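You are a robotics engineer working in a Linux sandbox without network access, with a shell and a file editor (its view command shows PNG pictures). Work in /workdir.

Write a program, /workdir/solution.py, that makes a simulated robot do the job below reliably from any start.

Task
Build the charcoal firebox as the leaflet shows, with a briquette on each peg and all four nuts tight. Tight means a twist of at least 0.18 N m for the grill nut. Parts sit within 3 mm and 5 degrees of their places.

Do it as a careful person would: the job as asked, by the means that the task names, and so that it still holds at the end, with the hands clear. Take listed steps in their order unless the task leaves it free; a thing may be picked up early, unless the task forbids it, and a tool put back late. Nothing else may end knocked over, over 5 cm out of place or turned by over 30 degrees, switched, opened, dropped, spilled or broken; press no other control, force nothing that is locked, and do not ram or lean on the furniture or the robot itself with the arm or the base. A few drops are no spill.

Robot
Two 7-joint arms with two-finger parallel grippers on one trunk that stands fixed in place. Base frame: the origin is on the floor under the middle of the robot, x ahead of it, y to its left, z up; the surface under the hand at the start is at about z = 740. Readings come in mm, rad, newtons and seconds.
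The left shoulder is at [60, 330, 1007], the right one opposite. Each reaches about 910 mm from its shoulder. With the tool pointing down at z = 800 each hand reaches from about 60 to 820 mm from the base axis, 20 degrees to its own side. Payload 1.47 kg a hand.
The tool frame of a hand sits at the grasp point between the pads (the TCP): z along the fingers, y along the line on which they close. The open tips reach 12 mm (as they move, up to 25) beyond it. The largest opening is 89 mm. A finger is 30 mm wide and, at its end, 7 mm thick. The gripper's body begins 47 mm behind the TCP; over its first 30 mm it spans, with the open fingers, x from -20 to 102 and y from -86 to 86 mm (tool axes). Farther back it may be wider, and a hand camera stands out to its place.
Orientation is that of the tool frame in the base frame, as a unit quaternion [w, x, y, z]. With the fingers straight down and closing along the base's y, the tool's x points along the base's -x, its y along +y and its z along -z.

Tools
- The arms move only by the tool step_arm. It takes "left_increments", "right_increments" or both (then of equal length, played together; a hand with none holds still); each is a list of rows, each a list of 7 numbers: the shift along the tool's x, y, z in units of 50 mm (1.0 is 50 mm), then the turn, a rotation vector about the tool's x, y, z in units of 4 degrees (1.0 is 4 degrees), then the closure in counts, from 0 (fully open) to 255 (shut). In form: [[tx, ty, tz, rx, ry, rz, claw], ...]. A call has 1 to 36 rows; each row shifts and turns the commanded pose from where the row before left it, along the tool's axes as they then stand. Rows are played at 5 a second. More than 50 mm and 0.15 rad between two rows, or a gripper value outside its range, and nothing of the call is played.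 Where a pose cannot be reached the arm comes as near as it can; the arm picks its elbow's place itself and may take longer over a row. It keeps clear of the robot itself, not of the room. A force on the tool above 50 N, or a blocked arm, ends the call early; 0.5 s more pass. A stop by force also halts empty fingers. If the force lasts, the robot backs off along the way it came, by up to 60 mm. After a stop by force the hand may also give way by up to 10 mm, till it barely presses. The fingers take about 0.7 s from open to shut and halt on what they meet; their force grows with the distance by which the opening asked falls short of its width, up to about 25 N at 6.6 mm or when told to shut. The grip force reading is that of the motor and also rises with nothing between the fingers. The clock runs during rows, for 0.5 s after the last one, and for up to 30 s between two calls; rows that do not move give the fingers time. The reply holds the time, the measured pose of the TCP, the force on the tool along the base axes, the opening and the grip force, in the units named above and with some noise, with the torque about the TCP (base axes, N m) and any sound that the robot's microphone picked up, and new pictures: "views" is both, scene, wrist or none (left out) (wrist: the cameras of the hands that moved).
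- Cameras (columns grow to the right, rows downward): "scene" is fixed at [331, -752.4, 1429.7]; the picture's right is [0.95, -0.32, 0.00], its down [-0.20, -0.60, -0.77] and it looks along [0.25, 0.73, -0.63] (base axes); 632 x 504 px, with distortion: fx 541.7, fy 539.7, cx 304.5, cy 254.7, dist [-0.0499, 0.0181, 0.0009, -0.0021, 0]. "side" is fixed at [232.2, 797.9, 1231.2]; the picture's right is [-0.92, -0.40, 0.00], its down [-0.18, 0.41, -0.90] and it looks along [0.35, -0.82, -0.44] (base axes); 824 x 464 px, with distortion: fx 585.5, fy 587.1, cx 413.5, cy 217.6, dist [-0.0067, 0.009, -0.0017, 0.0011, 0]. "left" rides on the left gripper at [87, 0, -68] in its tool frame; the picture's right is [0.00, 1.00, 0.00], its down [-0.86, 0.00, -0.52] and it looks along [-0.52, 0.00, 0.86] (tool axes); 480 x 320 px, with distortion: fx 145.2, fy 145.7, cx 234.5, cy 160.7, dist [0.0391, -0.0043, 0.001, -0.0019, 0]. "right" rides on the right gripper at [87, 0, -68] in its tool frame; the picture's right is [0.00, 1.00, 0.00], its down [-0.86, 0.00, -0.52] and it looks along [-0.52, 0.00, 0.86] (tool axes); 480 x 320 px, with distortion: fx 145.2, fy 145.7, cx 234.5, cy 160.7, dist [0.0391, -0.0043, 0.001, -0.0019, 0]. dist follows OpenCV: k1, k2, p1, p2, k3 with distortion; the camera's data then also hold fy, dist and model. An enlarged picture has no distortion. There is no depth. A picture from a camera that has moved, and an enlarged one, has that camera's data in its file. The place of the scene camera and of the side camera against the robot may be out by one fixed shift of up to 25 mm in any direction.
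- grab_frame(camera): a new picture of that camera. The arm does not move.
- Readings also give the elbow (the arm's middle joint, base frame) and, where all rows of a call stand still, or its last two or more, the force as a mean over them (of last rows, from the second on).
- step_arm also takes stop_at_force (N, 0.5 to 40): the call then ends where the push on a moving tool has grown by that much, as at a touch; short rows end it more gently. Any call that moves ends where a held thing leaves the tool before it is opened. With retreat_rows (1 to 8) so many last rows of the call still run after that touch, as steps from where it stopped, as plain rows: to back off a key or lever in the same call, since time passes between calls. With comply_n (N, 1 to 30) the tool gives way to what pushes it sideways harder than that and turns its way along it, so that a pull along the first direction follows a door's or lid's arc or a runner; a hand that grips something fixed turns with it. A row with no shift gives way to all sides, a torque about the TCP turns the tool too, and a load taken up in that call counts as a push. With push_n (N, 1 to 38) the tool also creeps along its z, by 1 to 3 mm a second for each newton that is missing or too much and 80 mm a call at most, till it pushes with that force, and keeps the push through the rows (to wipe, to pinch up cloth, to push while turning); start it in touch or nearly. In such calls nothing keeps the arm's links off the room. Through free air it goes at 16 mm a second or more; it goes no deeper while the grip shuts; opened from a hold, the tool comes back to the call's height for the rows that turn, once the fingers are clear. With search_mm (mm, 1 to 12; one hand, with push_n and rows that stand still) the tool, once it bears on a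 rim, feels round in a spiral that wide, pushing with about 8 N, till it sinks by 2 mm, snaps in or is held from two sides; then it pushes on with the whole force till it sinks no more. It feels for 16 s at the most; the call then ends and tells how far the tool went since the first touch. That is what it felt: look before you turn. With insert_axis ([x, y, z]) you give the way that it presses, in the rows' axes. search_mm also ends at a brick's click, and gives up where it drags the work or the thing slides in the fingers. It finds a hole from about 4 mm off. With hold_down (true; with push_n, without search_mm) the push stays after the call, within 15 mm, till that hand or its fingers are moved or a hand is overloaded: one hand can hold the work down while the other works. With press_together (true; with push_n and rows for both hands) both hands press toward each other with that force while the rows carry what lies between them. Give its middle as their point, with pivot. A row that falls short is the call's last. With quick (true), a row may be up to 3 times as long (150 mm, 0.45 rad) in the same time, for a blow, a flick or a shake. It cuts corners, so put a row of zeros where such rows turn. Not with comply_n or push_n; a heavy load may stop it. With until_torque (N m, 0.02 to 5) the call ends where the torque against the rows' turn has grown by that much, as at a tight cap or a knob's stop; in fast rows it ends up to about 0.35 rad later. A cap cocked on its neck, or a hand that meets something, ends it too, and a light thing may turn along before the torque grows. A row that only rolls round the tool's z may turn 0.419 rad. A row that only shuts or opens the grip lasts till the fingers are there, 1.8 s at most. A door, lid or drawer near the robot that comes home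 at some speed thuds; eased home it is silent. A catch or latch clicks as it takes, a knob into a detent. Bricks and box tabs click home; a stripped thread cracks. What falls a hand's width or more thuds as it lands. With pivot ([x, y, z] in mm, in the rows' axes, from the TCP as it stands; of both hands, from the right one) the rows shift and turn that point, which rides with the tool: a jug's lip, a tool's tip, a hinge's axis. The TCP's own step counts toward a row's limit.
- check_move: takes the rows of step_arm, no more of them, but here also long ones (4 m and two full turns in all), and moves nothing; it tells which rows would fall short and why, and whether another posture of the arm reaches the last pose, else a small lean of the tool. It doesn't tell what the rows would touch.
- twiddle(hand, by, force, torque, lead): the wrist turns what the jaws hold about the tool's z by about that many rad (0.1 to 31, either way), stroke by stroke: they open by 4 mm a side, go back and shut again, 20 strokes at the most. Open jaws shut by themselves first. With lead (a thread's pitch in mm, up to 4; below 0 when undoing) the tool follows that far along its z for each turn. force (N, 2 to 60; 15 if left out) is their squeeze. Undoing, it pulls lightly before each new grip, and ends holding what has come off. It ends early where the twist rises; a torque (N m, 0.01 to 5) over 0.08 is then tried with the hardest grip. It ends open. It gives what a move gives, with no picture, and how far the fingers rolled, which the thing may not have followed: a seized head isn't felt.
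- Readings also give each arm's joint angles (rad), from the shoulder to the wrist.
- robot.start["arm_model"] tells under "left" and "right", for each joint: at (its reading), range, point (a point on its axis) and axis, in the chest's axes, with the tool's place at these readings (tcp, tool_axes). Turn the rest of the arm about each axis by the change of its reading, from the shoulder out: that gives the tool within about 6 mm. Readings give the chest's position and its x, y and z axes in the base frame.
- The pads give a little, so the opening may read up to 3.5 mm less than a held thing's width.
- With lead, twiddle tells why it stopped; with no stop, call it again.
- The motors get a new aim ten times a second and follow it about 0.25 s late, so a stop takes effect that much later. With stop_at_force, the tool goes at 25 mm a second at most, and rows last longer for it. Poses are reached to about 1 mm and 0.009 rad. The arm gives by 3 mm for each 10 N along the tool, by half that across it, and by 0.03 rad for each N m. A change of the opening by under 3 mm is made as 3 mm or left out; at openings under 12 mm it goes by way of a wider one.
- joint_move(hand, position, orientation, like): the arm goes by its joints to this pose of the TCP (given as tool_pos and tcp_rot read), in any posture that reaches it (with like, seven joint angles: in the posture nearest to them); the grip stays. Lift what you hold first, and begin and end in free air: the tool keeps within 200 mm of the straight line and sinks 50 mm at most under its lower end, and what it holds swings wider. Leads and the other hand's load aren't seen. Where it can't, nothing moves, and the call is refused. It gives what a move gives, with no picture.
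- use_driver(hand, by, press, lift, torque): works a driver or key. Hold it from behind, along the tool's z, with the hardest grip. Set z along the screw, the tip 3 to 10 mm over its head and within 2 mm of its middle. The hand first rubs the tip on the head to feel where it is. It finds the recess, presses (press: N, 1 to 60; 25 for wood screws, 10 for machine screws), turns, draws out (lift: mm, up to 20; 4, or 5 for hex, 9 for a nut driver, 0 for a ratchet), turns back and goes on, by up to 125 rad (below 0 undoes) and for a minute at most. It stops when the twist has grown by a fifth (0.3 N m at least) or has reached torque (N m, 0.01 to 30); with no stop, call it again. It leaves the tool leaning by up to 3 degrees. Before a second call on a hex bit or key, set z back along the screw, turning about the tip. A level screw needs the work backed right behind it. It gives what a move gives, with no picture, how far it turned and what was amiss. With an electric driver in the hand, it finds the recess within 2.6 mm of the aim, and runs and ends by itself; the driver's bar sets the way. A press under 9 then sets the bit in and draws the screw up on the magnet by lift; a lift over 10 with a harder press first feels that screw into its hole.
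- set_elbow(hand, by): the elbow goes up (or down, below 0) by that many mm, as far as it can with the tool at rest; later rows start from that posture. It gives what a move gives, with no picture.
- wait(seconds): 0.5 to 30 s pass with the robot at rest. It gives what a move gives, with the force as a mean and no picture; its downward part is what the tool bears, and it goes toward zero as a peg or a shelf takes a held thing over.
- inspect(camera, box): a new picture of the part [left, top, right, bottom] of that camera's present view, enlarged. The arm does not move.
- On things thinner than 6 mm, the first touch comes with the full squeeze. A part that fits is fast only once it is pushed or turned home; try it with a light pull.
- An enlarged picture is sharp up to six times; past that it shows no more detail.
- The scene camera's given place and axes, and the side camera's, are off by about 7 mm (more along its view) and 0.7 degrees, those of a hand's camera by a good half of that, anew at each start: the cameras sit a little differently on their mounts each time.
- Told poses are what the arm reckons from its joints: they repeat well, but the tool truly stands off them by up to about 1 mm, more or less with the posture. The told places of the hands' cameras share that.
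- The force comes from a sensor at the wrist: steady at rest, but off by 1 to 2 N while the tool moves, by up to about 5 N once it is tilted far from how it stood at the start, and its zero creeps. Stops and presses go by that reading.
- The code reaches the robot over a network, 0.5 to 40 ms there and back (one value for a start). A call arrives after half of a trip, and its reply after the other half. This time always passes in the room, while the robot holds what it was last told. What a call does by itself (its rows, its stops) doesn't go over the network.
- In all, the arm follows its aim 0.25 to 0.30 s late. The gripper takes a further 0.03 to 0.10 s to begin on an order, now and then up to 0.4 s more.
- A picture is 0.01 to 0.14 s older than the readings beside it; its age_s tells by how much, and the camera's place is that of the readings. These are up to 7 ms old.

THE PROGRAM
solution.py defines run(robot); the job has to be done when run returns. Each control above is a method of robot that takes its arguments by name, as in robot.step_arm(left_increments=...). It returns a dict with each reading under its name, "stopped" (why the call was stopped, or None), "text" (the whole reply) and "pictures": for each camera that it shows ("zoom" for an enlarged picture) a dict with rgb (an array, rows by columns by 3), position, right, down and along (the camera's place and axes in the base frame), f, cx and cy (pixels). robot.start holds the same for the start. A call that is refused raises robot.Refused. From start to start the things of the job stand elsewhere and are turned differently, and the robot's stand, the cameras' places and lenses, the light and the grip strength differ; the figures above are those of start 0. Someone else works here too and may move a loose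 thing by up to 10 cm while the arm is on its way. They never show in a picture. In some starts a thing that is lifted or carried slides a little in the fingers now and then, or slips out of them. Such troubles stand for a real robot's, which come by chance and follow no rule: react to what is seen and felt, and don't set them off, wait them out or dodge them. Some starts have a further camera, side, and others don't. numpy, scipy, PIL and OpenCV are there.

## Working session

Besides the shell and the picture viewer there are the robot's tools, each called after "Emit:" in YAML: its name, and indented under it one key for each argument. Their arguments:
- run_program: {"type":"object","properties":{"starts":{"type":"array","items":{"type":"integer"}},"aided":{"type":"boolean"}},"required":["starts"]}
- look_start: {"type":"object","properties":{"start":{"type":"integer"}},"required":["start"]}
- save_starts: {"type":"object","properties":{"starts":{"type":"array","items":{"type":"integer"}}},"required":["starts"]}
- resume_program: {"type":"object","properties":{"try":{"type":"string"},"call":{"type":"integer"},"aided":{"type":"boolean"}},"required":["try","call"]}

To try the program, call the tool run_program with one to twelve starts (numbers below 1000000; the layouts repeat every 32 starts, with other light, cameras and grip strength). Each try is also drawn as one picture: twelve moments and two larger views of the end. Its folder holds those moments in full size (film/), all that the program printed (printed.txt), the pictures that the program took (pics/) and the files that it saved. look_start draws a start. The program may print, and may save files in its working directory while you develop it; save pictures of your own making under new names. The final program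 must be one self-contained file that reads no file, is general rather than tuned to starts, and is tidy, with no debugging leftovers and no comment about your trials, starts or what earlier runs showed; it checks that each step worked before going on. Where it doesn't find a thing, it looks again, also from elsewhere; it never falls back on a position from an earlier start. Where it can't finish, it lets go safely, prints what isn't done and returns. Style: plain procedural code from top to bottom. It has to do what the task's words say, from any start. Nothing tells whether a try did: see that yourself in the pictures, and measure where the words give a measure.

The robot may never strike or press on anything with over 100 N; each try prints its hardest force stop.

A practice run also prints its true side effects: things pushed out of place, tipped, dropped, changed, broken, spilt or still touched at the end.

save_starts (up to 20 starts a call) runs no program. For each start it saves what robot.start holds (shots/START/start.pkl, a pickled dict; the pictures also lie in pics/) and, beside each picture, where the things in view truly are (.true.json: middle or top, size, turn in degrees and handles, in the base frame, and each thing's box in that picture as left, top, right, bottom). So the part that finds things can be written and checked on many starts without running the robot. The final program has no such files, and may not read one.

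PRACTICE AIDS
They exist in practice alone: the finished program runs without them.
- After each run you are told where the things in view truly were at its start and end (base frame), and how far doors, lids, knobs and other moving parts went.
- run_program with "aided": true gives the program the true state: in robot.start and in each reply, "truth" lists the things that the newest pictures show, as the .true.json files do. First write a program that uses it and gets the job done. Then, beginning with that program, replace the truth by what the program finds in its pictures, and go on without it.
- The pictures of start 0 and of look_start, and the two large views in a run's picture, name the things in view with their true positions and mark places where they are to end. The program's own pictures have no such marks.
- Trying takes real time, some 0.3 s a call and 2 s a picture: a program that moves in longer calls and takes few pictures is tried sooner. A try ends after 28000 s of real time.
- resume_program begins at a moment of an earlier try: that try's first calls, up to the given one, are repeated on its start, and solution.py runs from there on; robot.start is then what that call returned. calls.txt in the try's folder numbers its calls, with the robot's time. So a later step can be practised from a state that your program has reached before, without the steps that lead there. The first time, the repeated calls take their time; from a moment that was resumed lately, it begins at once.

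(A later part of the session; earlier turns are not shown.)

```bash
cd /workdir; cat src/70_handling.py src/85_survey.py
```

```text
# ---------------------------------------------------------------- handling parts

OVERHEAD = rot_y(-16) @ downward(180)
WIDE = [115, 35, 355, 195]


def set_opening(hand, width):
    CLAW[hand] = float(np.clip(round((FULL_OPENING - width) / 0.35), 0, 255))
    command("step_arm", **{hand + "_increments": still(hand)})


def shut(hand):
    CLAW[hand] = 255.0
    command("step_arm", **{hand + "_increments": still(hand, 2)})


def feel(hand, goal, step, limit):
    """Goes straight to the goal in short rows; returns whether a push of so many newtons ended that."""
    stopped = play({hand: line(hand, tool(hand), goal, step)}, stop_at_force=limit)
    say("feel", hand, stopped, np.round(tool(hand)[:3, 3] - goal[:3, 3], 1), force(hand))
    return bool(stopped)


def adjust(hand, goal, points=np.zeros((1, 3)), within=0.3):
    """Brings points that ride with the tool over their places at the goal; returns whether the way was free."""
    for tries in range(5):
        here, there = apply(tool(hand), points), apply(goal, points)
        say("adjust", np.round((there - here).mean(0), 2), np.round(np.abs(there - here)[:, :2].max(), 2), np.round(np.degrees(rotvec(goal[:3, :3] @ tool(hand)[:3, :3].T)), 2))
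        twist = rotvec(goal[:3, :3] @ tool(hand)[:3, :3].T)
        if np.linalg.norm(twist[:2]) < 0.01:
            twist[:2] = 0
            if np.linalg.norm((there - here)[:, :2], axis=1).max() < within + 0.06 * tries \
                    and abs((there - here)[:, 2].mean()) < 1.5:
                break
        aim = frame(there.mean(0) - turn(twist) @ here.mean(0), turn(twist)) @ tool(hand)
        if feel(hand, aim, 5.0, 8):
            return False
    return True


def back_off(hand, height):
    play({hand: line(hand, tool(hand), within_reach(hand, shifted(tool(hand), height * UP)), 15.0)})


def come_down(hand, goal):
    """Takes the hand to a pose over its work, the last stretch by feel."""
    travel({hand: shifted(goal, 20 * UP)})
    if feel(hand, goal, 5.0, 7):
        back_off(hand, 25)


def park(hand):
    travel({hand: parking(hand)})


def make_room(hand, *spots):
    """Sends the other hand away if it is near one of the spots where this hand is to work."""
    other = OTHER[hand]
    side = 1 if other == "left" else -1
    for spot in spots:
        away = tool(other)[:3, 3] - spot
        if np.hypot(*away[:2]) < 260 or away[1] * side < 60:
            park(other)
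            return


def views_of(hand, part, directions, distance, facing=None):
    """Pictures of the part by the hand's camera, from as near to each of these directions as it gets."""
    make_room(hand, centre(part))
    pictures = []
    for wanted in directions:
        pose = viewpoint(hand, centre(part), wanted, distance, facing, seen_through=[part])
        if pose is not None:
            travel({hand: pose}, exactly=False)
            pictures.append(photo_of(hand, corners(part), 22))
    if not pictures:
        raise Trouble(f"the {hand} hand finds no place to see the {part['name']} from")
    return pictures


def look_down(spots, height=1140.0):
    """Wide pictures from above; spots gives, for each hand, the point to look down on."""
    travel({hand: within_reach(hand, frame(vec(*spot, height) - OVERHEAD @ CAMERA[:3, 3], OVERHEAD), 15)
            for hand, spot in spots.items()}, exactly=False)
    return [photo(hand, WIDE) for hand in spots]


def refit(part, pictures):
    """Fits a loose part afresh near its known place; returns whether the pictures show it there."""
    forget(part)
    name, pose = part["name"], part["pose"]
    in_slot = "panel" in name and pose[2, 2] > 0.99
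    guesses = leans_in_slot(name, frame(pose[:3, 3], rot_z(heading(pose[:, 0])))) if in_slot else [pose]
    trials = settle(name, best_poses(part, guesses, grid(1.5, 6, 6, 3), pictures, 1.5) + [pose], pictures)
    if name in MOVABLE:
        trials.append(find_at(name, centre(part), pictures, 12))
    if name == "nut" and max(trial["support"] for trial in trials) < 0.55:
        tumbled = [frame(centre(part) - R @ part["middle"], R) for R in EVERY_TILT]
        trials += settle(name, best_poses(part, tumbled, grid(2.0, 14, 14, 10), pictures, 2.0, keep=4), pictures)
    best = best_of(trials, pictures,
                   lambda trial: 0.06 * (in_slot and angle_between(trial["pose"][:3, 2], UP) < SLOT_PLAY[name] + 1))
    right_way_up(best, pictures)
    found = is_there(best, pictures, 0.48 if name == "nut" else 0.42)
    THINGS.append(part)
    say("refit", part["name"], [round(t["support"], 2) for t in trials], np.round(centre(best) - centre(part), 1), fmt(best["pose"]))
    show("refit", pictures, [best], [part])
    if found:
        part["pose"] = best["pose"]
    return found


def examine(hand, part, facing):
    """Looks at a loose part closely from two sides; returns the pictures."""
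    toward_arm = heading(LINK[hand] - centre(part))
    sides = [direction(toward_arm + 70, 25), direction(toward_arm - 70, 25)]
    if part["name"] == "slide":
        edge = heading(part["pose"][:3, 0])
        sides = [direction(edge + 90, 45), direction(edge - 90, 45)]
    pictures = views_of(hand, part, sides, 170 + part["radius"], facing)
    if not refit(part, pictures):
        raise Lost(f"the {part['name']} is not where it was", part)
    return pictures


def straddle(hand, grasp):
    """Brings fingers that open barely wider than a flat part round it: first one, which nudges it along, then both."""
    finger = frame((0, FULL_OPENING / 2, tip_reach(FULL_OPENING)))
    poses = [grasp @ finger @ frame((0, outside, -above), rot_x(tilt)) @ inverse(finger)
             for outside, above, tilt in ((3, 15, 6), (3, 0, 6), (-2, 0, 6), (-6, 0, 0))]
    return adjust(hand, poses[0], within=0.7) and not any(feel(hand, pose, 1.0, 7) for pose in poses[1:])


def reach_for(hand, part, way, pictures=()):
    """Brings the open fingers round the part, after a last look at it from just above."""
    make_room(hand, centre(part))
    grasp = part["pose"] @ way["taking"]
    across = (part["pose"] @ way["holding"])[:3, 1]
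    out = -grasp[:3, 2] if "lengthwise" in way else unit(UP - across * across[2])
    come_down(hand, shifted(grasp, HOVER * out))
    last = photo_of(hand, corners(part))
    before = part["pose"]
    pictures = [p for p in pictures if p["hand"] == hand] + [last]
    refine(part, doubt(1.5, 1.5 if len(pictures) > 1 else 0.2),
           best_poses(part, [part["pose"]], grid(1.0, 4, 4, 2), [last], 1.0), pictures,
           [1.0] * (len(pictures) - 1) + [0.1])
    say("last look", round(support(part, [last]), 2), np.round(gap(part["pose"], before), 1))
    show("last", [last], [part])
    if support(part, [last]) < 0.33:
        raise Lost(f"the {part['name']} is not under the hand", part)
    grasp = part["pose"] @ way["taking"]
    if way["margin"] < 1:
        arrived = straddle(hand, grasp)
    else:
        arrived = adjust(hand, shifted(grasp, (HOVER - 10) * out), within=0.7) \
            and not feel(hand, shifted(grasp, 5 * out), 5.0, 7) and not feel(hand, grasp, 1.7, 7)
    if not arrived:
        feel(hand, shifted(tool(hand), 25 * out), 5.0, 15)
        raise Trouble(f"the fingers met something on their way down to the {part['name']}")


def take(part, plan, pictures):
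    """Picks the part up as planned."""
    hand, way = plan["hand"], plan["way"]
    part["pose"] = plan["start"]
    set_opening(hand, plan["opening"])
    reach_for(hand, part, way, pictures)
    shut(hand)
    say("shut", opening(hand), way["width"])
    if not -3.5 < opening(hand) - way["width"] < way["slack"] or opening(hand) < EMPTY:
        set_opening(hand, plan["opening"])
        feel(hand, drawn_back(tool(hand), 25 * ("lengthwise" in way)), 5.0, 15)
        raise Trouble(f"the fingers missed the {part['name']}")
    swing_back = (part["pose"] @ (np.eye(4) - way["taking"] @ inverse(way["holding"])))[:3, 3] * (1, 1, 0)
    swing_back *= "lengthwise" not in way
    part.update(grip=inverse(way["holding"]), width=way["width"])
    HELD[hand] = part
    play({hand: [shifted(tool(hand), lift * UP + min(1.0, (lift / 14) ** 2) * swing_back) for lift in range(3, 25, 3)]},
         stop_at_force=18)
    back_off(hand, 25)
    if not glance(hand):
        raise Trouble(f"the {part['name']} has turned in the fingers")


def trust(hand, pictures):
    """How far each camera may stand off its told place, as reckoned from this hand."""
    return [0.05 if picture["hand"] == hand else 1.0 for picture in pictures]


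def in_fingers(hand):
    return doubt((1.5, 0.7, 1.5), (1.0, 1.5, 1.0), tool(hand)[:3, :3])


def swayed(hand, pictures, most, turn_step, shifts, step):
    """The likeliest poses of the held part, if it has turned between the pads by so much and slid by these shifts."""
    part, pad = HELD[hand], tool(hand) @ frame((0, 0, tip_reach(opening(hand)) - 10))
    turned = [pad @ frame(R=rot_y(a)) @ inverse(pad) @ part["pose"] for a in range(-most, most + 1, turn_step)]
    return best_poses(part, turned, shifts @ pad[:3, :3].T, pictures, step)


def check_grip(hand, pictures):
    """Measures how the part sits in the fingers; returns whether it is still turned about as it was."""
    check_load(hand)
    part = HELD[hand]
    before, pad = part["pose"], tool(hand) @ frame((0, 0, tip_reach(opening(hand)) - 10))
    poses = swayed(hand, pictures, 42, 3, grid(1.5, 24, 0, 27), 1.5)
    refine(part, in_fingers(hand), poses, pictures, trust(hand, pictures))
    right_way_up(part, pictures, trust(hand, pictures))
    slip = inverse(pad) @ part["pose"] @ inverse(before) @ pad
    say("grip", np.round(slip[:3, 3], 1), np.round(np.degrees(rotvec(slip[:3, :3])), 1), round(part["support"], 2))
    part["grip"] = inverse(tool(hand)) @ part["pose"]
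    show("grip", pictures, [part])
    return gap(before, part["pose"])[1] < 25


def glance(hand):
    """Checks the grip by the hand's own camera, unless that sees a panel edge-on."""
    edge_on = "panel" in HELD[hand]["name"] and HELD[hand]["width"] < 10
    return edge_on or check_grip(hand, [photo_of(hand, corners(HELD[hand]), 25)])


def let_go(hand):
    part = HELD.pop(hand)
    set_opening(hand, max(part["width"] + (3.4 if part["name"] == "grill" else 6.5), 13))
    back_off(hand, HOVER)


def drag_clear(part):
    """Presses shut fingertips on a part that is hemmed in and slides it into the open."""
    plan = plan_drag(part)
    if not plan:
        raise Trouble(f"no hand gets at the {part['name']}")
    hand, T, shift = plan
    say("drag", hand, fmt(T @ frame(R=DOWN)), np.round(shift))
    make_room(hand, centre(part))
    shut(hand)
    come_down(hand, shifted(T, 25 * UP))
    if adjust(hand, shifted(T, 15 * UP), within=0.7) and feel(hand, shifted(T, -4 * UP), 1.0, 3):
        play({hand: [tool(hand)] * 4 + line(hand, tool(hand), shifted(tool(hand), shift), 4.0)},
             push_n=4.0, insert_axis=(-tool(hand)[2, :3]).tolist())
        say("dragged", np.round((tool(hand) - T)[:3, 3], 1), force(hand))
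        part["pose"] = shifted(part["pose"], shift)
    back_off(hand, HOVER)


def hand_over(giver, goals):
    """Passes a panel to the other hand, in a grip that suits one of the goals; returns that goal."""
    part, taker = HELD[giver], OTHER[giver]
    park(taker)
    travel({giver: plan_meeting(giver, goals)[0]})
    face = max((part["pose"][:3, 1], -part["pose"][:3, 1]), key=lambda normal: normal @ (-1, 0, 2))
    pose = viewpoint(taker, centre(part), face, 260, seen_through=[part])
    travel({taker: parking(taker) if pose is None else pose}, exactly=False)
    check_grip(giver, [photo_of(hand, corners(part), 30) for hand in HANDS])
    park(taker)
    meeting, holding, goal = plan_meeting(giver, goals)
    travel({giver: meeting})
    set_opening(taker, 20)
    grasp = part["pose"] @ holding
    travel({taker: drawn_back(grasp, 70)})
    say("meeting", fmt(meeting @ frame(R=DOWN)), fmt(grasp @ frame(R=DOWN)), joints(giver), joints(taker))
    if not feel(taker, drawn_back(grasp, 25), 5.0, 6) and adjust(taker, drawn_back(grasp, 25), within=1.0) \
            and not feel(taker, grasp, 3.0, 5):
        shut(taker)
        say("taken", opening(taker), force(taker), force(giver))
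    if EMPTY < opening(taker) < 5:
        part.update(grip=inverse(holding), width=2)
        HELD[taker] = HELD.pop(giver)
    free = giver if taker in HELD else taker
    set_opening(free, min(opening(free) + 12, FULL_OPENING))
    feel(free, drawn_back(tool(free), 70), 5.0, 12)
    park(free)
    if taker not in HELD:
        raise Trouble(f"the {taker} hand missed the {part['name']}")
    return goal


# ---------------------------------------------------------------- the job

STATIONS = [((470, 470), (480, -90)), ((730, 450), (740, -100)), ((730, 180), (760, -370)), ((470, 180), (480, -370))]
SURVEYS = [(vec(0, 0), 1140.0), (vec(-70, 60), 1100.0), (vec(-30, -70), 1170.0)]
HANDY = 525.0   # with the hearth so far ahead, a hand that points straight down reaches all of it
HOOK_OPENING, HOOK_GAP = 60.0, 7.0


def survey(aside, height):
    """Pictures of the whole table."""
    return [picture for spots in STATIONS for picture in look_down(dict(zip(HANDS, aside + spots)), height)]


def calibrate(overview):
    """Finds how the cameras sit on the hands, from the hearth seen at three turns of each wrist."""
    base, pictures = hearth(), []
    base["pose"] = facing_robot(base)
    for hand, side in zip(HANDS, (1, -1)):
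        for azimuth, slant, yaw in ((90, 28, 90), (180, 10, 180), (180, 35, 270)):
            pictures += views_of(hand, base, [direction(azimuth * side, slant)], 300, frame(R=downward(yaw * side)))
    fit([base], [ON_LEVEL], pictures, (16, 12, 8, 6, 4, 2.5, 1.5, 1), mounts=True)
    fit([base], [ON_LEVEL], pictures + overview, (3, 2, 1.5, 1, 1), mounts=True)
    say("calibrate", [round(support(base, [p]), 2) for p in pictures], fmt(base["pose"]), [fmt(m) for m in MOUNT.values()])
    return pictures


def take_stock(aside, height):
    """Looks the table over and finds what stands on it."""
    THINGS.clear()
    MOUNT.update({hand: frame() for hand in HANDS})
    overview = survey(aside, height)
    find_table(overview)
    find_clutter(overview)
    if not find("hearth", overview, at_once=1):
        raise Trouble("the hearth is not to be seen")
    close_ups = calibrate(overview)
    if min(support(hearth(), [picture]) for picture in close_ups) < 0.3:
        raise Trouble("the close pictures of the hearth do not agree")
    find_rack(overview)
    for name in ("post", "front panel", "side panel"):
        find_in_slots(name, overview, 0.3)
    find_board(overview)
    if not named("rack") or not named("grill"):
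        raise Trouble("the rack and the grill are not both to be seen")
    fixed = named("hearth") + named("rack") + named("board")
    fit(fixed, [ON_LEVEL] * len(fixed), close_ups + overview, (3, 2, 1.5, 1, 1), mounts=True)
    for name in MOVABLE:
        find_parts(name, overview)


def look_everywhere(name, last_seen=()):
    """Looks the whole table over again, from one set of places after another, till a loose part of this kind shows."""
    for manner in SURVEYS:
        pictures = survey(*manner)
        say("look everywhere", name); keep("everywhere", pictures, name, last_seen)
        find_firebox(pictures)
        for board in named("rack") + named("board"):
            find_again_with_load(board, pictures)
        for part in loose(*MOVABLE):
            views = best_pictures(centre(part), pictures)
            if views and not refit(part, views):
                forget(part)
        for other in {name, *MOVABLE}:
            find_parts(other, pictures, last_seen if other == name else ())
        if loose(name):
            return


def nearer_hand(part):
    return "left" if centre(part)[1] > 20 else "right"


def find_again(part):
    """Looks for a part around the spot where it was last, and then all over the table."""
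    name, spot, hand = part["name"], centre(part), nearer_hand(part)
    make_room(hand, spot)
    pictures = [p for aside in ((-70, 50), (-10, -50), (50, 40)) for p in look_down({hand: spot[:2] + aside}, 1070.0)]
    say("look around", name, spot); keep("around", pictures, name, [spot])
    for board in named("rack") + named("board"):
        if np.linalg.norm(centre(board) - spot) < board["radius"]:
            find_again_with_load(board, pictures)
    if not find_parts(name, pictures, [spot]):
        look_everywhere(name, [spot])


def lift_clear():
    """Lifts the hands straight up out of their work."""
    for hand in HANDS:
        if clearance(tool(hand), riding(hand), surroundings(without(THINGS, HELD.get(hand)))) < 15:
            feel(hand, within_reach(hand, shifted(tool(hand), HOVER * UP)), 5.0, 18)


def attempt(step, *arguments):
    """Does a step; after trouble it frees the hands and finds what was lost. Returns whether the step went well."""
    lost = []
    for mishaps in range(6):
        try:
            if not mishaps:
                step(*arguments)
                return True
            lift_clear()
            for hand in list(HELD):
                (put_back if mishaps < 4 else lay_down)(hand)
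            while lost:
                find_again(lost.pop())
            return False
        except Lost as loss:
            print(f"Looking again, as {loss.args[0]}.")
            forget(loss.args[1])
            lost.append(loss.args[1])
        except (Trouble, ValueError) as trouble:
            print(f"Trying again, as {trouble}.")
    return False


def move(part, goals):
    """One pick and place toward one of the goals; returns whether a hand gets at the part."""
    plan = next_move(part, goals)
    hand = plan["hand"] if plan else nearer_hand(part)
    pictures = examine(hand, part, plan["start"] @ plan["way"]["taking"] if plan else None)
    plan = next_move(part, goals, [hand]) or any_move(part)
    if not plan:
        return False
    say("plan", part["name"], plan["hand"], round(plan["cost"], 1), plan["opening"], fmt(plan["start"] @ plan["way"]["taking"] @ frame(R=DOWN)), plan["goal"]["base"]["name"], fmt(plan["goal"].get("pose", part["pose"]) @ plan["way"]["holding"] @ frame(R=DOWN)))
    try:
        take(part, plan, pictures)
        deliver(plan["hand"], plan["goal"])
    except Trouble as trouble:
        if not isinstance(trouble, Lost):
            SETBACKS.append((plan["hand"], plan["way"]))
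        raise
    return True


def standing_in(zone, parts):
    return [part for part in parts if distances(apply(part["pose"], part["cloud"]), zone["solids"]).min() < 0]


def zone_around(points, margin):
    """The space over these points and so far around them."""
    rim = cv2.convexHull((points[:, None, :2] + polygon(margin, 8)).reshape(-1, 2).astype(np.float32))[:, 0]
    return {"pose": frame(), **kind(prism(rim.astype(float), TABLE - 10, TABLE + 100, ""), spacing=50.0)}


def clear_away(zone, parts):
    """Sets one of these parts that lies in the zone down elsewhere; returns whether there was one to move."""
    return any(move(part, [o for _, options in stopovers(part, [zone]) for o in options if o["base"] is TABLE_TOP])
               for part in standing_in(zone, parts))


def free_pull():
    """The longest useful shift of the hearth toward the robot that leaves the boards and the cloth alone, or None."""
    outline, fixed = corners(hearth()), named("rack") + named("board") + named("cloth")
    for pull, aside in itertools.product(np.arange(centre(hearth())[0] - HANDY, 40, -10), (0, 12, -12, 24, -24)):
        shift = vec(-pull, aside, 0)
        if not standing_in(zone_around(np.r_[outline + 0.1 * shift, outline + shift], 5.0), fixed):
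            return shift
    return None


def best_hook(shift):
    """The hand, and its pose on the hearth, to pull the hearth by its far edge with both fingers; or None."""
    base, touch, choices = hearth(), vec(-16, 0, tip_reach(HOOK_OPENING) - 18), []
    around = surroundings(without(THINGS, base))
    for hand, lean, aside in itertools.product(HANDS, range(0, 41, 8), (0, -12, 12)):
        R = rot_x(lean) @ downward(-90)
        hook = frame(vec(aside, 75 + HOOK_GAP, 26) - R @ touch, R)
        T = base["pose"] @ hook
        room = min(clearance(shifted(T, height * UP), gripper(HOOK_OPENING), around) for height in (0, HOVER))
        cost = strain(hand, T, HOVER + 20) + strain(hand, shifted(T, shift), HOVER) \
            + abs(aside) / 4 + 2 * max(0.0, 7 - room)
        say("hook", hand, lean, aside, round(room, 1), round(cost, 1)) if not aside else None
        if room > 1 and cost < math.inf:
            choices.append((cost, hand, hook))
    return min(choices, key=lambda choice: choice[0])[1:] if choices else None


def draw_hearth_near():
    """Slides a hearth that stands too far off toward the robot; returns whether there was anything to do."""
    base, shift = hearth(), free_pull()
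    choice = None if shift is None else best_hook(shift)
    if choice is None:
        return False
    if clear_away(zone_around(np.r_[corners(base), corners(base) + shift], 20.0), loose(*MOVABLE)):
        return True
    hand, hook = choice
    make_room(hand, centre(base), centre(base) + shift)
    set_opening(hand, HOOK_OPENING)
    come_down(hand, shifted(base["pose"] @ hook, HOVER * UP))
    if locate(base, [], [photo_of(hand, corners(base))], hand, 0.42):
        start, behind = base["pose"] @ hook, HOOK_GAP * base["pose"][:3, 1]
        if not feel(hand, start, 3.0, 6):
            feel(hand, shifted(start, shift - behind), 5.0, 25)
            say("drawn", force(hand), shift, (tool(hand) - start)[:3, 3])
            feel(hand, shifted(tool(hand), behind), 3.0, 10)
            base["pose"] = shifted(base["pose"], (tool(hand) - start)[:3, 3] * (1, 1, 0))
            follow_hearth()
        back_off(hand, HOVER)
    find_firebox_again(hand)
    return True


def part_at(name, place):
    """The part that is built in at this place, or None."""
    return next((part for part in built() if part["name"] == name
                 and np.allclose(*[apply(T, part["middle"]) for T in (part["place"], place)])), None)


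def steps_left():
    parts = [part_at(name, place) for name, place in STEPS]
    return [step for step, part in zip(STEPS, parts) if not part or part["name"] == "nut" and "tight" not in part]


def advance(name, place):
    """Does the next thing that this step needs."""
    if part_at(name, place):
        tighten(part_at(name, place))
        return
    if not loose(name):
        look_everywhere(name)
        return
    parts = sorted(loose(name), key=lambda part: centre(part)[0])
    goals = options_at(parts[0], hearth(), place, ENTRY[name] + APPROACH)
    part = next((part for part in parts if misfit(part, hearth()["pose"] @ place)[0] < 10), None)
    if part and check_seat(nearer_hand(part), part, hearth(), place, side_views(nearer_hand(part), part)):
        return
    if name == "slide" and any(clear_away(zone_around(corners(stand), 18.0), loose("briquette", "nut"))
                               for stand in named("slide's stand")):
        return
    part = part or next((part for part in parts if next_move(part, goals)), parts[0])
    if not move(part, goals):
        drag_clear(part)


def do_step(name, place):
    """Works at one step of the leaflet, afresh after each mishap; returns whether it got done."""
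    SETBACKS.clear()
    for _ in range(6):
        if free_pull() is not None:
            attempt(draw_hearth_near)
    for tries in range(1, 16):
        attempt(advance, name, place)
        if not steps_left() or steps_left()[0][1] is not place:
            return True
        if tries % 5 == 0:
            attempt(look_everywhere, name)
    return False


def run(robot):
    chest = vec(*robot.start["chest position"])
    LINK.update(robot=robot, left=chest + (60, 330, 0), right=chest + (60, -330, 0), lenses=robot.start["pictures"])
    READING.update(robot.start)
    CLAW.update(left=0.0, right=0.0)
    if any(attempt(take_stock, *manner) for manner in SURVEYS):
        while steps_left() and do_step(*steps_left()[0]):
            pass
    for hand in list(HELD):
        attempt(lay_down, hand)
    for hand in HANDS:
        attempt(park, hand)
    if steps_left():
        print(f"Not done: {', '.join(name for name, _ in steps_left())}.")
    else:
        print("The firebox is built and its four nuts are tight.")
```

```bash
cd /workdir; cat src/60_grips.py; cat dev/t22.py | head -30
```

```text
# ---------------------------------------------------------------- choosing grips and moves

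ACROSS, ALONG = vec(1, 0, 0), vec(0, 1, 0)
HOVER, APPROACH, MOST_LEAN = 45.0, 22.0, 57.0
TABLE_TOP = {"name": "table", "pose": frame()}
AIR = {"name": "air"}
MEETING = vec(400, 0, 980)
SETBACKS = []  # the hands and grips with which the present step has gone wrong


def grips(width, axis, point, leans, depths, toward=-UP, margin=7.0, cost=0.0):
    """Ways to hold a part: closing along axis, the fingertips so deep beyond the point, at each lean."""
    ways = []
    for lean, side, (rank, depth) in itertools.product(leans, (1, -1), enumerate(depths)):
        y, z = side * axis, turn(math.radians(lean) * axis) @ toward
        pose = frame(vec(*point) + z * (depth - tip_reach(width)), np.c_[np.cross(y, z), y, z])
        ways.append({"holding": pose, "taking": pose, "width": width, "slack": 2.5, "margin": margin,
                     "cost": cost + 3 * rank + 0.1 * abs(lean)})
    return ways


def both_ways(*leans):
    return sorted({sign * lean for lean in leans for sign in (1, -1)}, key=abs)


def panel_grips():
    """A far panel is pinched with the tool askew, and swings into line as it leaves its slot."""
    hinge = frame((0, 0, 80))
    return grips(2, ALONG, (0, 0, 76), both_ways(0, 8, 16, 24), (22, 12), margin=8) + [
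        dict(way, taking=hinge @ frame(R=rot_x(skew)) @ inverse(hinge) @ way["holding"], slack=9.0,
             cost=way["cost"] + 10 + abs(skew) / 2)
        for way in grips(2, ALONG, (0, 0, 80), both_ways(0, 12), (8,), margin=9) for skew in both_ways(7, 13, 19)]


def rim_grips(outwards, skews):
    """Ways to pinch a panel by its faces at these edges, with the tool askew by each of these angles."""
    ways = []
    for out, share, lean, skew in itertools.product(outwards, (0, 1, -1), both_ways(0, 25, 50), skews):
        along, half = np.cross(out, ALONG), vec(55.5, 0, 44)
        point = vec(0, 0, 44) + out * half + share * along * (half - 25)
        deepest = 10 * math.cos(math.radians(lean)) + 16 * abs(math.sin(math.radians(lean)))
        hinge, spread = frame(point - out * deepest / 2), deepest * abs(math.sin(math.radians(skew)))
        swung = hinge @ frame(R=turn(math.radians(skew) * along)) @ inverse(hinge)
        ways += [dict(way, taking=swung @ way["holding"], slack=2.5 + spread, lengthwise=True) for way in
                 grips(2, ALONG, point, (lean,), (10,), -out, 5 + spread / 2, 2 * abs(share) + abs(skew) / 2)]
    return ways


def span_grips():
    """Ways to pinch a panel that lies level but raised, between its top and bottom edges."""
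    return [dict(way, lengthwise=True) for face, x in itertools.product((1, -1), (0, 10, -10, 20, -20)) for way in
            grips(88, UP, (x, face, 44), both_ways(0, 8, 16), (5.5,), -face * ALONG, 0.4, 30 + abs(abs(x) - 10) / 4)]


def corner_grips(width, corners_at, depths, margin, cost=0.0):
    """Ways to hold a part with one corner of each pad, given as: lean, which corner, and its y and z."""
    return [way for lean, side, y, z in corners_at for way in
            grips(width, ACROSS, vec(0, y, z) - rot_x(lean) @ (16 * side * ALONG), (lean,), depths, -UP, margin, cost)]


def knob_grips():
    """The slide by its knob, with the fingers just clear of its face."""
    from_above = [(lean, 1, -3, 40) for lean in (15, 30, 5, 45, 60)]
    from_the_front = [(75, 1, -3, 46), (90, 1, -3, 50), (105, -1, -3, 35), (120, -1, -3, 38), (140, -1, -3, 44)]
    return corner_grips(14, from_above, (0, -3), 5) + corner_grips(14, from_the_front, (0, -3), 5, 15)


GRIPS = {
    "ash pan": grips(2, ALONG, (0, -44, 12), both_ways(0, 8), (6, 4)),
    "grate": grips(78.8, unit(vec(1, 1, 0)), (0, 0, 26), both_ways(0, 10, 20), (10, 6), margin=5),
    "briquette": grips(33, ACROSS, (0, 0, 30), both_ways(0, 10, 20, 30, 40), (9, 4, -1))
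    + grips(38, ALONG, (0, 0, 22), both_ways(30, 45, 60, 90), (10, 5), cost=15),
    "post": grips(18, ACROSS, (0, 0, 88), both_ways(0, 8, 16, 24, 32), (22, 14))
    + grips(18, ACROSS, (0, 0, 70), both_ways(45, 55, 90), (4, 1, -2), cost=20),
    "side panel": panel_grips(),
    "front panel": panel_grips(),
    "slide": knob_grips()
    + grips(64, ACROSS, (0, 0, 38), both_ways(0, 25, 45, 55, 65), (8, 5.5, 3), toward=-ALONG, cost=10),
    "grill": grips(43.2, ALONG, (0, 0, 2.5), both_ways(0, 6, 12), (5,), margin=3.2)
    + grips(43.2, ALONG, (0, 19, 2.5), both_ways(0, 6, 12), (5,), margin=3.2, cost=8),
    "nut": grips(25.5, ACROSS, (0, 0, 9), (0, 20, 40, 50, 65, 90, 135, 180), (5, 2), margin=6)
    + grips(25.5, ACROSS, (0, 9, 9), (0, 180), (5, 2), margin=6, cost=15)
    + corner_grips(25.5, [(145, 1, -3, 13.3), (135, 1, -3, 13.3)], (0,), 6, 15),
}

# How a panel can be lifted once it has fallen, and how the other hand can then take it over.
SKEWS = both_ways(0, 15, 30, 45)
RESCUES = {"side panel": rim_grips((UP, ACROSS, -ACROSS, -UP), SKEWS) + span_grips(),
           "front panel": rim_grips((UP, ACROSS, -ACROSS), SKEWS) + span_grips()
           + grips(72, ACROSS, (0, -3, 30), both_ways(0, 8, 16), (1,), ALONG, 6, 15)}
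TAKEOVERS = rim_grips((UP, ACROSS, -ACROSS), (0,))

# How each part can be set down on the table, to be taken afresh, and what that costs.
SET_DOWN = {
    "ash pan": [(0, spun(LEVEL, 90, 45))],
    "grate": [(0, spun(LEVEL, 90, 45))],
    "grill": [(0, spun(LEVEL, 180, 45))],
    "briquette": [(0, LEVEL), (20, spun([rot_y(90)], 180, 45))],
    "post": [(0, spun([rot_x(90)], 360, 45))],
    "slide": [(10, spun([rot_x(65)], 360, 45)), (25, spun([rot_x(-90)], 360, 45))],
    "nut": [(0, LEVEL), (40, spun([rot_x(90)], 360, 90))],
}


def strain(hand, T, rise, most_lean=MOST_LEAN):
    """A cost for working at this pose and so far above it; infinite where the arm cannot."""
    lean = math.degrees(math.atan2(math.hypot(T[0, 2], T[1, 2]), -T[2, 2]))
    if lean > most_lean:
        return math.inf
    spare = min(spare_reach(hand, T), spare_reach(hand, shifted(T, rise * UP)))
    twist = abs(lean_and_roll(hand, T)[1] - 180)
    if spare < 6 or twist > 150 or np.hypot(*wrist(hand, T)[:2]) < 190:
        return math.inf
    return 0.2 * lean + 0.03 * twist + 0.2 * max(0.0, twist - 115) + 0.6 * max(0.0, 25 - spare) \
        + 0.8 * max(0.0, 10 - wrist_bend(hand, T))


def options_at(part, base, place, rise, cost=0.0):
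    """The part at this place on the base, in each of the turns in which it looks the same."""
    return [{"base": base, "place": place @ S, "pose": base["pose"] @ place @ S, "rise": rise, "cost": cost}
            for S in part["alike"]]


def ranked(hand, grip, options):
    costs = [(o["cost"] + strain(hand, o["pose"] @ grip, o["rise"]), o) for o in options]
    return sorted([pair for pair in costs if pair[0] < math.inf], key=lambda pair: pair[0])


def roomiest(choices, grip, width, margins, around):
    """Of the ranked options, the best that leaves the fingers room: (cost, option, opening)."""
    best = (math.inf, None, None)
    for (cost, option), (rank, margin) in itertools.product(choices, enumerate(margins)):
        if cost + 3 * rank < best[0]:
            T, wide = option["pose"] @ grip, min(max(width + 2 * margin, 13), FULL_OPENING)
            room = min(clearance(T, gripper(wide), around), clearance(T, gripper(width), around),
                       clearance(shifted(T, 15 * UP), gripper(wide), around))
            total = cost + 3 * rank + 5 * max(0.0, 3.5 - room)
            if room > 0.8 and total < best[0]:
                best = (total, option, wide)
    return best


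def setback(hand, way):
    return sum((4 + 8 * (way is failed)) * (hand == by) for by, failed in SETBACKS)


def plan_move(part, goals, hands=HANDS):
    """The best hand and grip to take the part from where it is to one of the goals, or None."""
    around = surroundings(without(THINGS, part.get("stands for", part)))
    starts = options_at(part, TABLE_TOP, part["pose"], HOVER)
    plan = {"cost": math.inf}
    for way, hand in itertools.product(sorted(GRIPS[part["name"]], key=lambda way: way["cost"]), hands):
        cost = way["cost"] + setback(hand, way)
        ends = ranked(hand, way["holding"], goals) if cost < plan["cost"] else []
        begins = ranked(hand, way["taking"], starts) if ends else []
        if not begins or cost + begins[0][0] + ends[0][0] >= plan["cost"]:
            continue
        taking, start, width = roomiest(begins, way["taking"], way["width"],
                                        sorted({way["margin"], min(way["margin"], 4.0)}, reverse=True), around)
        if cost + taking + ends[0][0] < plan["cost"]:
            leaving, goal, _ = roomiest(ends, way["holding"], way["width"], [3.0], around)
            if cost + taking + leaving < plan["cost"]:
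                plan = {"cost": cost + taking + leaving, "hand": hand, "way": way, "start": start["pose"],
                        "goal": goal, "opening": width}
    return plan if plan["cost"] < math.inf else None


def free_spot(part, keep_off=(), near=(400, 0)):
    """A bare spot of the table, by default handy for both arms, with room for the part and a hand around it."""
    spots = np.array([(x, y, TABLE + 4) for x in range(330, 561, 15) for y in range(-330, 421, 15)], float)
    spots = spots[spots[:, 0] > FIELD[ON_TABLE][:, 0].min() + 80 + part["radius"]]
    others = solids_of(without(THINGS, part) + list(keep_off))
    room = np.min([distances(spots + height * UP, others) for height in (0, 20)], 0) - part["radius"]
    return spots[np.argmax(np.minimum(room, 70) - 0.1 * np.linalg.norm(spots[:, :2] - near, axis=1))]


def on_table(part, pose, cost):
    """How the part may be let go to rest at this pose; a nut may fall a little, to leave the fingers room."""
    return [option for drop in ((0, 5, 8, 12) if part["name"] == "nut" else (0,))
            for option in options_at(part, TABLE_TOP, shifted(pose, drop * UP), 30, cost + drop)]


def stopovers(part, keep_off=()):
    """Where the part can be set down between two grips: how it then rests, and how it may be let go."""
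    name, spot, stops = part["name"], free_spot(part, keep_off), []
    for cost, turns in SET_DOWN.get(name, []):
        stops += [(pose, on_table(part, pose, cost)) for pose in [resting(name, R, spot, TABLE) for R in turns]]
    for base, slot in free_slots(name, part):
        stops.append((base["pose"] @ slot, options_at(part, base, slot, 16 + APPROACH)))
    return stops


def ways_back(part):
    return [option for _, options in stopovers(part) for option in options]


def drawn_back(T, distance):
    return T @ frame((0, 0, -distance))


def plan_rescue(part, hands):
    """The best hand and grip to lift a fallen panel, or None."""
    around, slots, choices = surroundings(without(THINGS, part)), ways_back(part), []
    for way, hand in itertools.product(RESCUES[part["name"]], hands):
        T = part["pose"] @ way["taking"]
        cost = way["cost"] + setback(hand, way) + max(strain(hand, T, HOVER), strain(hand, drawn_back(T, HOVER), 20))
        if cost < math.inf:
            choices.append((cost + 20 * (not ranked(hand, way["holding"], slots)), hand, way, T))
    plan = {"cost": math.inf}
    for cost, hand, way, T in sorted(choices, key=lambda choice: choice[0]):
        wide = min(max(way["width"] + 2 * way["margin"], 13), FULL_OPENING)
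        if cost < plan["cost"] and clearance(T, gripper(wide), around) > -2:
            room = min(clearance(drawn_back(T, back), gripper(wide), around) for back in (0, 15, 30, HOVER))
            total = cost + 5 * max(0.0, 3.5 - room)
            if room > -2 and total < plan["cost"]:
                plan = {"cost": total, "hand": hand, "way": way, "start": part["pose"], "goal": {"base": AIR},
                        "opening": wide}
    return plan if plan["cost"] < math.inf else None


def plan_meeting(giver, goals):
    """Where the giver's panel can pass to the other hand, so that this can bring it to one of the goals.

    Returns the giver's pose, the other hand's grip and its goal.
    """
    part, taker, choices = HELD[giver], OTHER[giver], []
    given, around = inverse(part["grip"]), surroundings(without(THINGS, part))
    for way in TAKEOVERS:
        ends = ranked(taker, way["holding"], goals)
        axes = [given[:3, 2], way["holding"][:3, 2]][::1 if giver == "left" else -1]
        if not ends or not 50 < angle_between(*axes) < 160:
            continue
        for pitch, yaw in itertools.product((0, -25, 25), (0, -30, 30)):
            inward = [rot_z(yaw) @ rot_y(pitch) @ vec(0, side, -1) for side in (-1, 1)]
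            R = Rotation.align_vectors(inward, axes)[0].as_matrix()
            pose = frame(MEETING - R @ part["middle"], R)
            cost = way["cost"] + ends[0][0] + abs(pitch) / 5 + abs(yaw) / 5 \
                + strain(giver, pose @ given, 0, 80) + strain(taker, pose @ way["holding"], 0, 80)
            choices.append((cost, pose, way, ends))
    for cost, pose, way, ends in sorted(choices, key=lambda choice: choice[0]):
        giving = surroundings([hand_as_thing(pose @ given, min(part["width"] + 12, FULL_OPENING))])
        if cost < math.inf and all(clearance(drawn_back(pose @ way["holding"], back), gripper(20), giving) > 6
                                   for back in (0, 25, 50)):
            goal = roomiest(ends, way["holding"], way["width"], [3.0], around)[1]
            if goal:
                return pose @ given, way["holding"], goal
    raise Trouble(f"the {part['name']} cannot pass from hand to hand")


def next_move(part, goals, hands=HANDS):
    """The first of up to three moves that bring the part to one of the goals, or None."""
    if part["name"] in RESCUES and part["pose"][2, 2] < 0.99:
        return plan_rescue(part, hands) or plan_rescue(part, HANDS)
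    for moves in (1, 2, 3):
        plan = plan_move(part, goals, hands) or plan_move(part, goals)
        if plan or moves == 3:
            return plan
        onward = [(plan_move({**part, "pose": pose, "stands for": part}, goals), options)
                  for pose, options in stopovers(part)]
        goals = [dict(o, cost=o["cost"] + then["cost"]) for then, options in onward if then for o in options]


def any_move(part):
    """A move that takes the part, however it lies, to a bare spot where it can settle afresh; or None."""
    spot = free_spot(part, [part])
    poses = [resting(part["name"], rot_z(a) @ part["pose"][:3, :3], spot, TABLE) for a in range(45, 360, 45)]
    return plan_move(part, [o for pose in poses for o in on_table(part, pose, 0)]) if part["name"] in SET_DOWN else None


def ways_out(part):
    """Level shifts along which the part can slide, those that bring it into the open first."""
    points, ways = apply(part["pose"], part["cloud"]), []
    walls = [solid for solid in solids_of(without(THINGS, part)) if solid[1][:, 2].max() > points[:, 2].min() + 3]
    at_first = min(0.0, distances(points, walls).min())
    for azimuth, length in itertools.product(range(0, 360, 10), (45, 80, 120)):
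        shift = rot_z(azimuth) @ (length, 0, 0)
        room = [distances(points + share * shift, walls).min() for share in np.linspace(0.1, 1, length // 10)]
        if min(room) > at_first - 2 and (centre(part) + shift)[0] > FIELD[ON_TABLE][:, 0].min() + 80 + part["radius"]:
            ways.append((0.1 * length - min(room[-1], 35) - 0.2 * min(np.mean(room), 35), shift))
    return [shift for _, shift in sorted(ways, key=lambda way: way[0])]


def plan_drag(part):
    """The hand, its pose and the shift with which fingertips on the part's top slide it into the open; or None."""
    plumb = centre(part) + np.arange(-60, 60, 0.5)[:, None] * UP
    top = plumb[np.flatnonzero(distances(plumb, solids_of([part])) < 1)[-1]]
    around, fingers, stances = surroundings(without(THINGS, part)), gripper(0), []
    for yaw, (lean, aside) in itertools.product(range(0, 360, 10), ((0, 0), (0, 5), (0, -5), (20, -4), (-20, 4),
                                                                    (40, -4), (-40, 4))):
        R = rot_z(yaw) @ rot_x(lean) @ DOWN
        tips = corners_of(fingers) @ R.T
        T = frame(top + rot_z(yaw) @ (aside * ALONG) - tips[tips[:, 2] < tips[:, 2].min() + 0.5].mean(0), R)
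        room = min(clearance(shifted(T, height * UP), fingers, around) for height in (0, 25))
        stances += [(strain(hand, T, HOVER) + abs(aside) + 5 * max(0.0, 4 - room), hand, T) for hand in HANDS if room > 1]
    stances.sort(key=lambda stance: stance[0])
    for shift, (cost, hand, T) in itertools.product(ways_out(part)[:12], stances):
        if cost + strain(hand, shifted(T, shift), HOVER) < math.inf \
                and all(clearance(shifted(T, share * shift), fingers, around) > 1 for share in np.linspace(1, 0.1, 8)):
            return hand, T, shift
    return None



import os,re
_loose,_put_in=loose,put_in
def loose(*names): return [p for p in _loose(*names) if not p.get('parked')]
DROPS=[0]; RNG=[None]
def put_in(hand,goal):
    if goal['base'] is not hearth(): return _put_in(hand,goal)
    part=HELD[hand]; rng=RNG[0]
    seat=goal['base']['pose']@goal['place']
    check_room(hand,seat); make_room(hand,seat[:3,3]); DROPS[0]+=1
    say('READY',part['name'],fmt(part['pose']))
    tall=solids_of(named('post')+named('side panel')+named('front panel')+named('cloth')+named('leaflet'))
    for _ in range(400):
        spot=vec(rng.uniform(380,640),rng.uniform(-250,450),rng.uniform(830,930))
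        T=frame(spot,tool(hand)[:3,:3]); low=vec(*spot[:2],775)
        if spot[0]>FIELD[ON_TABLE][:,0].min()+130 and distances(low[None],tall).min()>45+part['radius'] and can_reach(hand,T,30) and route(hand,T): break
    make_room(hand,spot); travel({hand:T},exactly=False)
    a=rng.uniform(0,360); v=rot_z(a)@vec(rng.uniform(0,25),0,0); v[0]=abs(v[0])
    HELD.pop(hand); CLAW[hand]=float(np.clip(round((FULL_OPENING-part['width']-rng.uniform(4,14))/.35),0,255))
    play({hand:[shifted(T,v*k) for k in (1,2)]}); command('wait',seconds=1.0)
    part['pose']=shifted(part['pose'],v)
    say('DROP',part['name'],np.round(centre(part)))
    raise Lost('it was dropped',part)
def run(robot):
    start=int(re.findall(r'start(\d+)',os.getcwd())[-1]) if re.findall(r'start(\d+)',os.getcwd()) else int(abs(robot.start['left_tool_pos'][0])*10)
    RNG[0]=np.random.default_rng(start)
    chest = vec(*robot.start["chest position"])
    LINK.update(robot=robot, left=chest + (60, 330, 0), right=chest + (60, -330, 0), lenses=robot.start["pictures"])
    READING.update(robot.start); CLAW.update(left=0.0, right=0.0)
    try:
```

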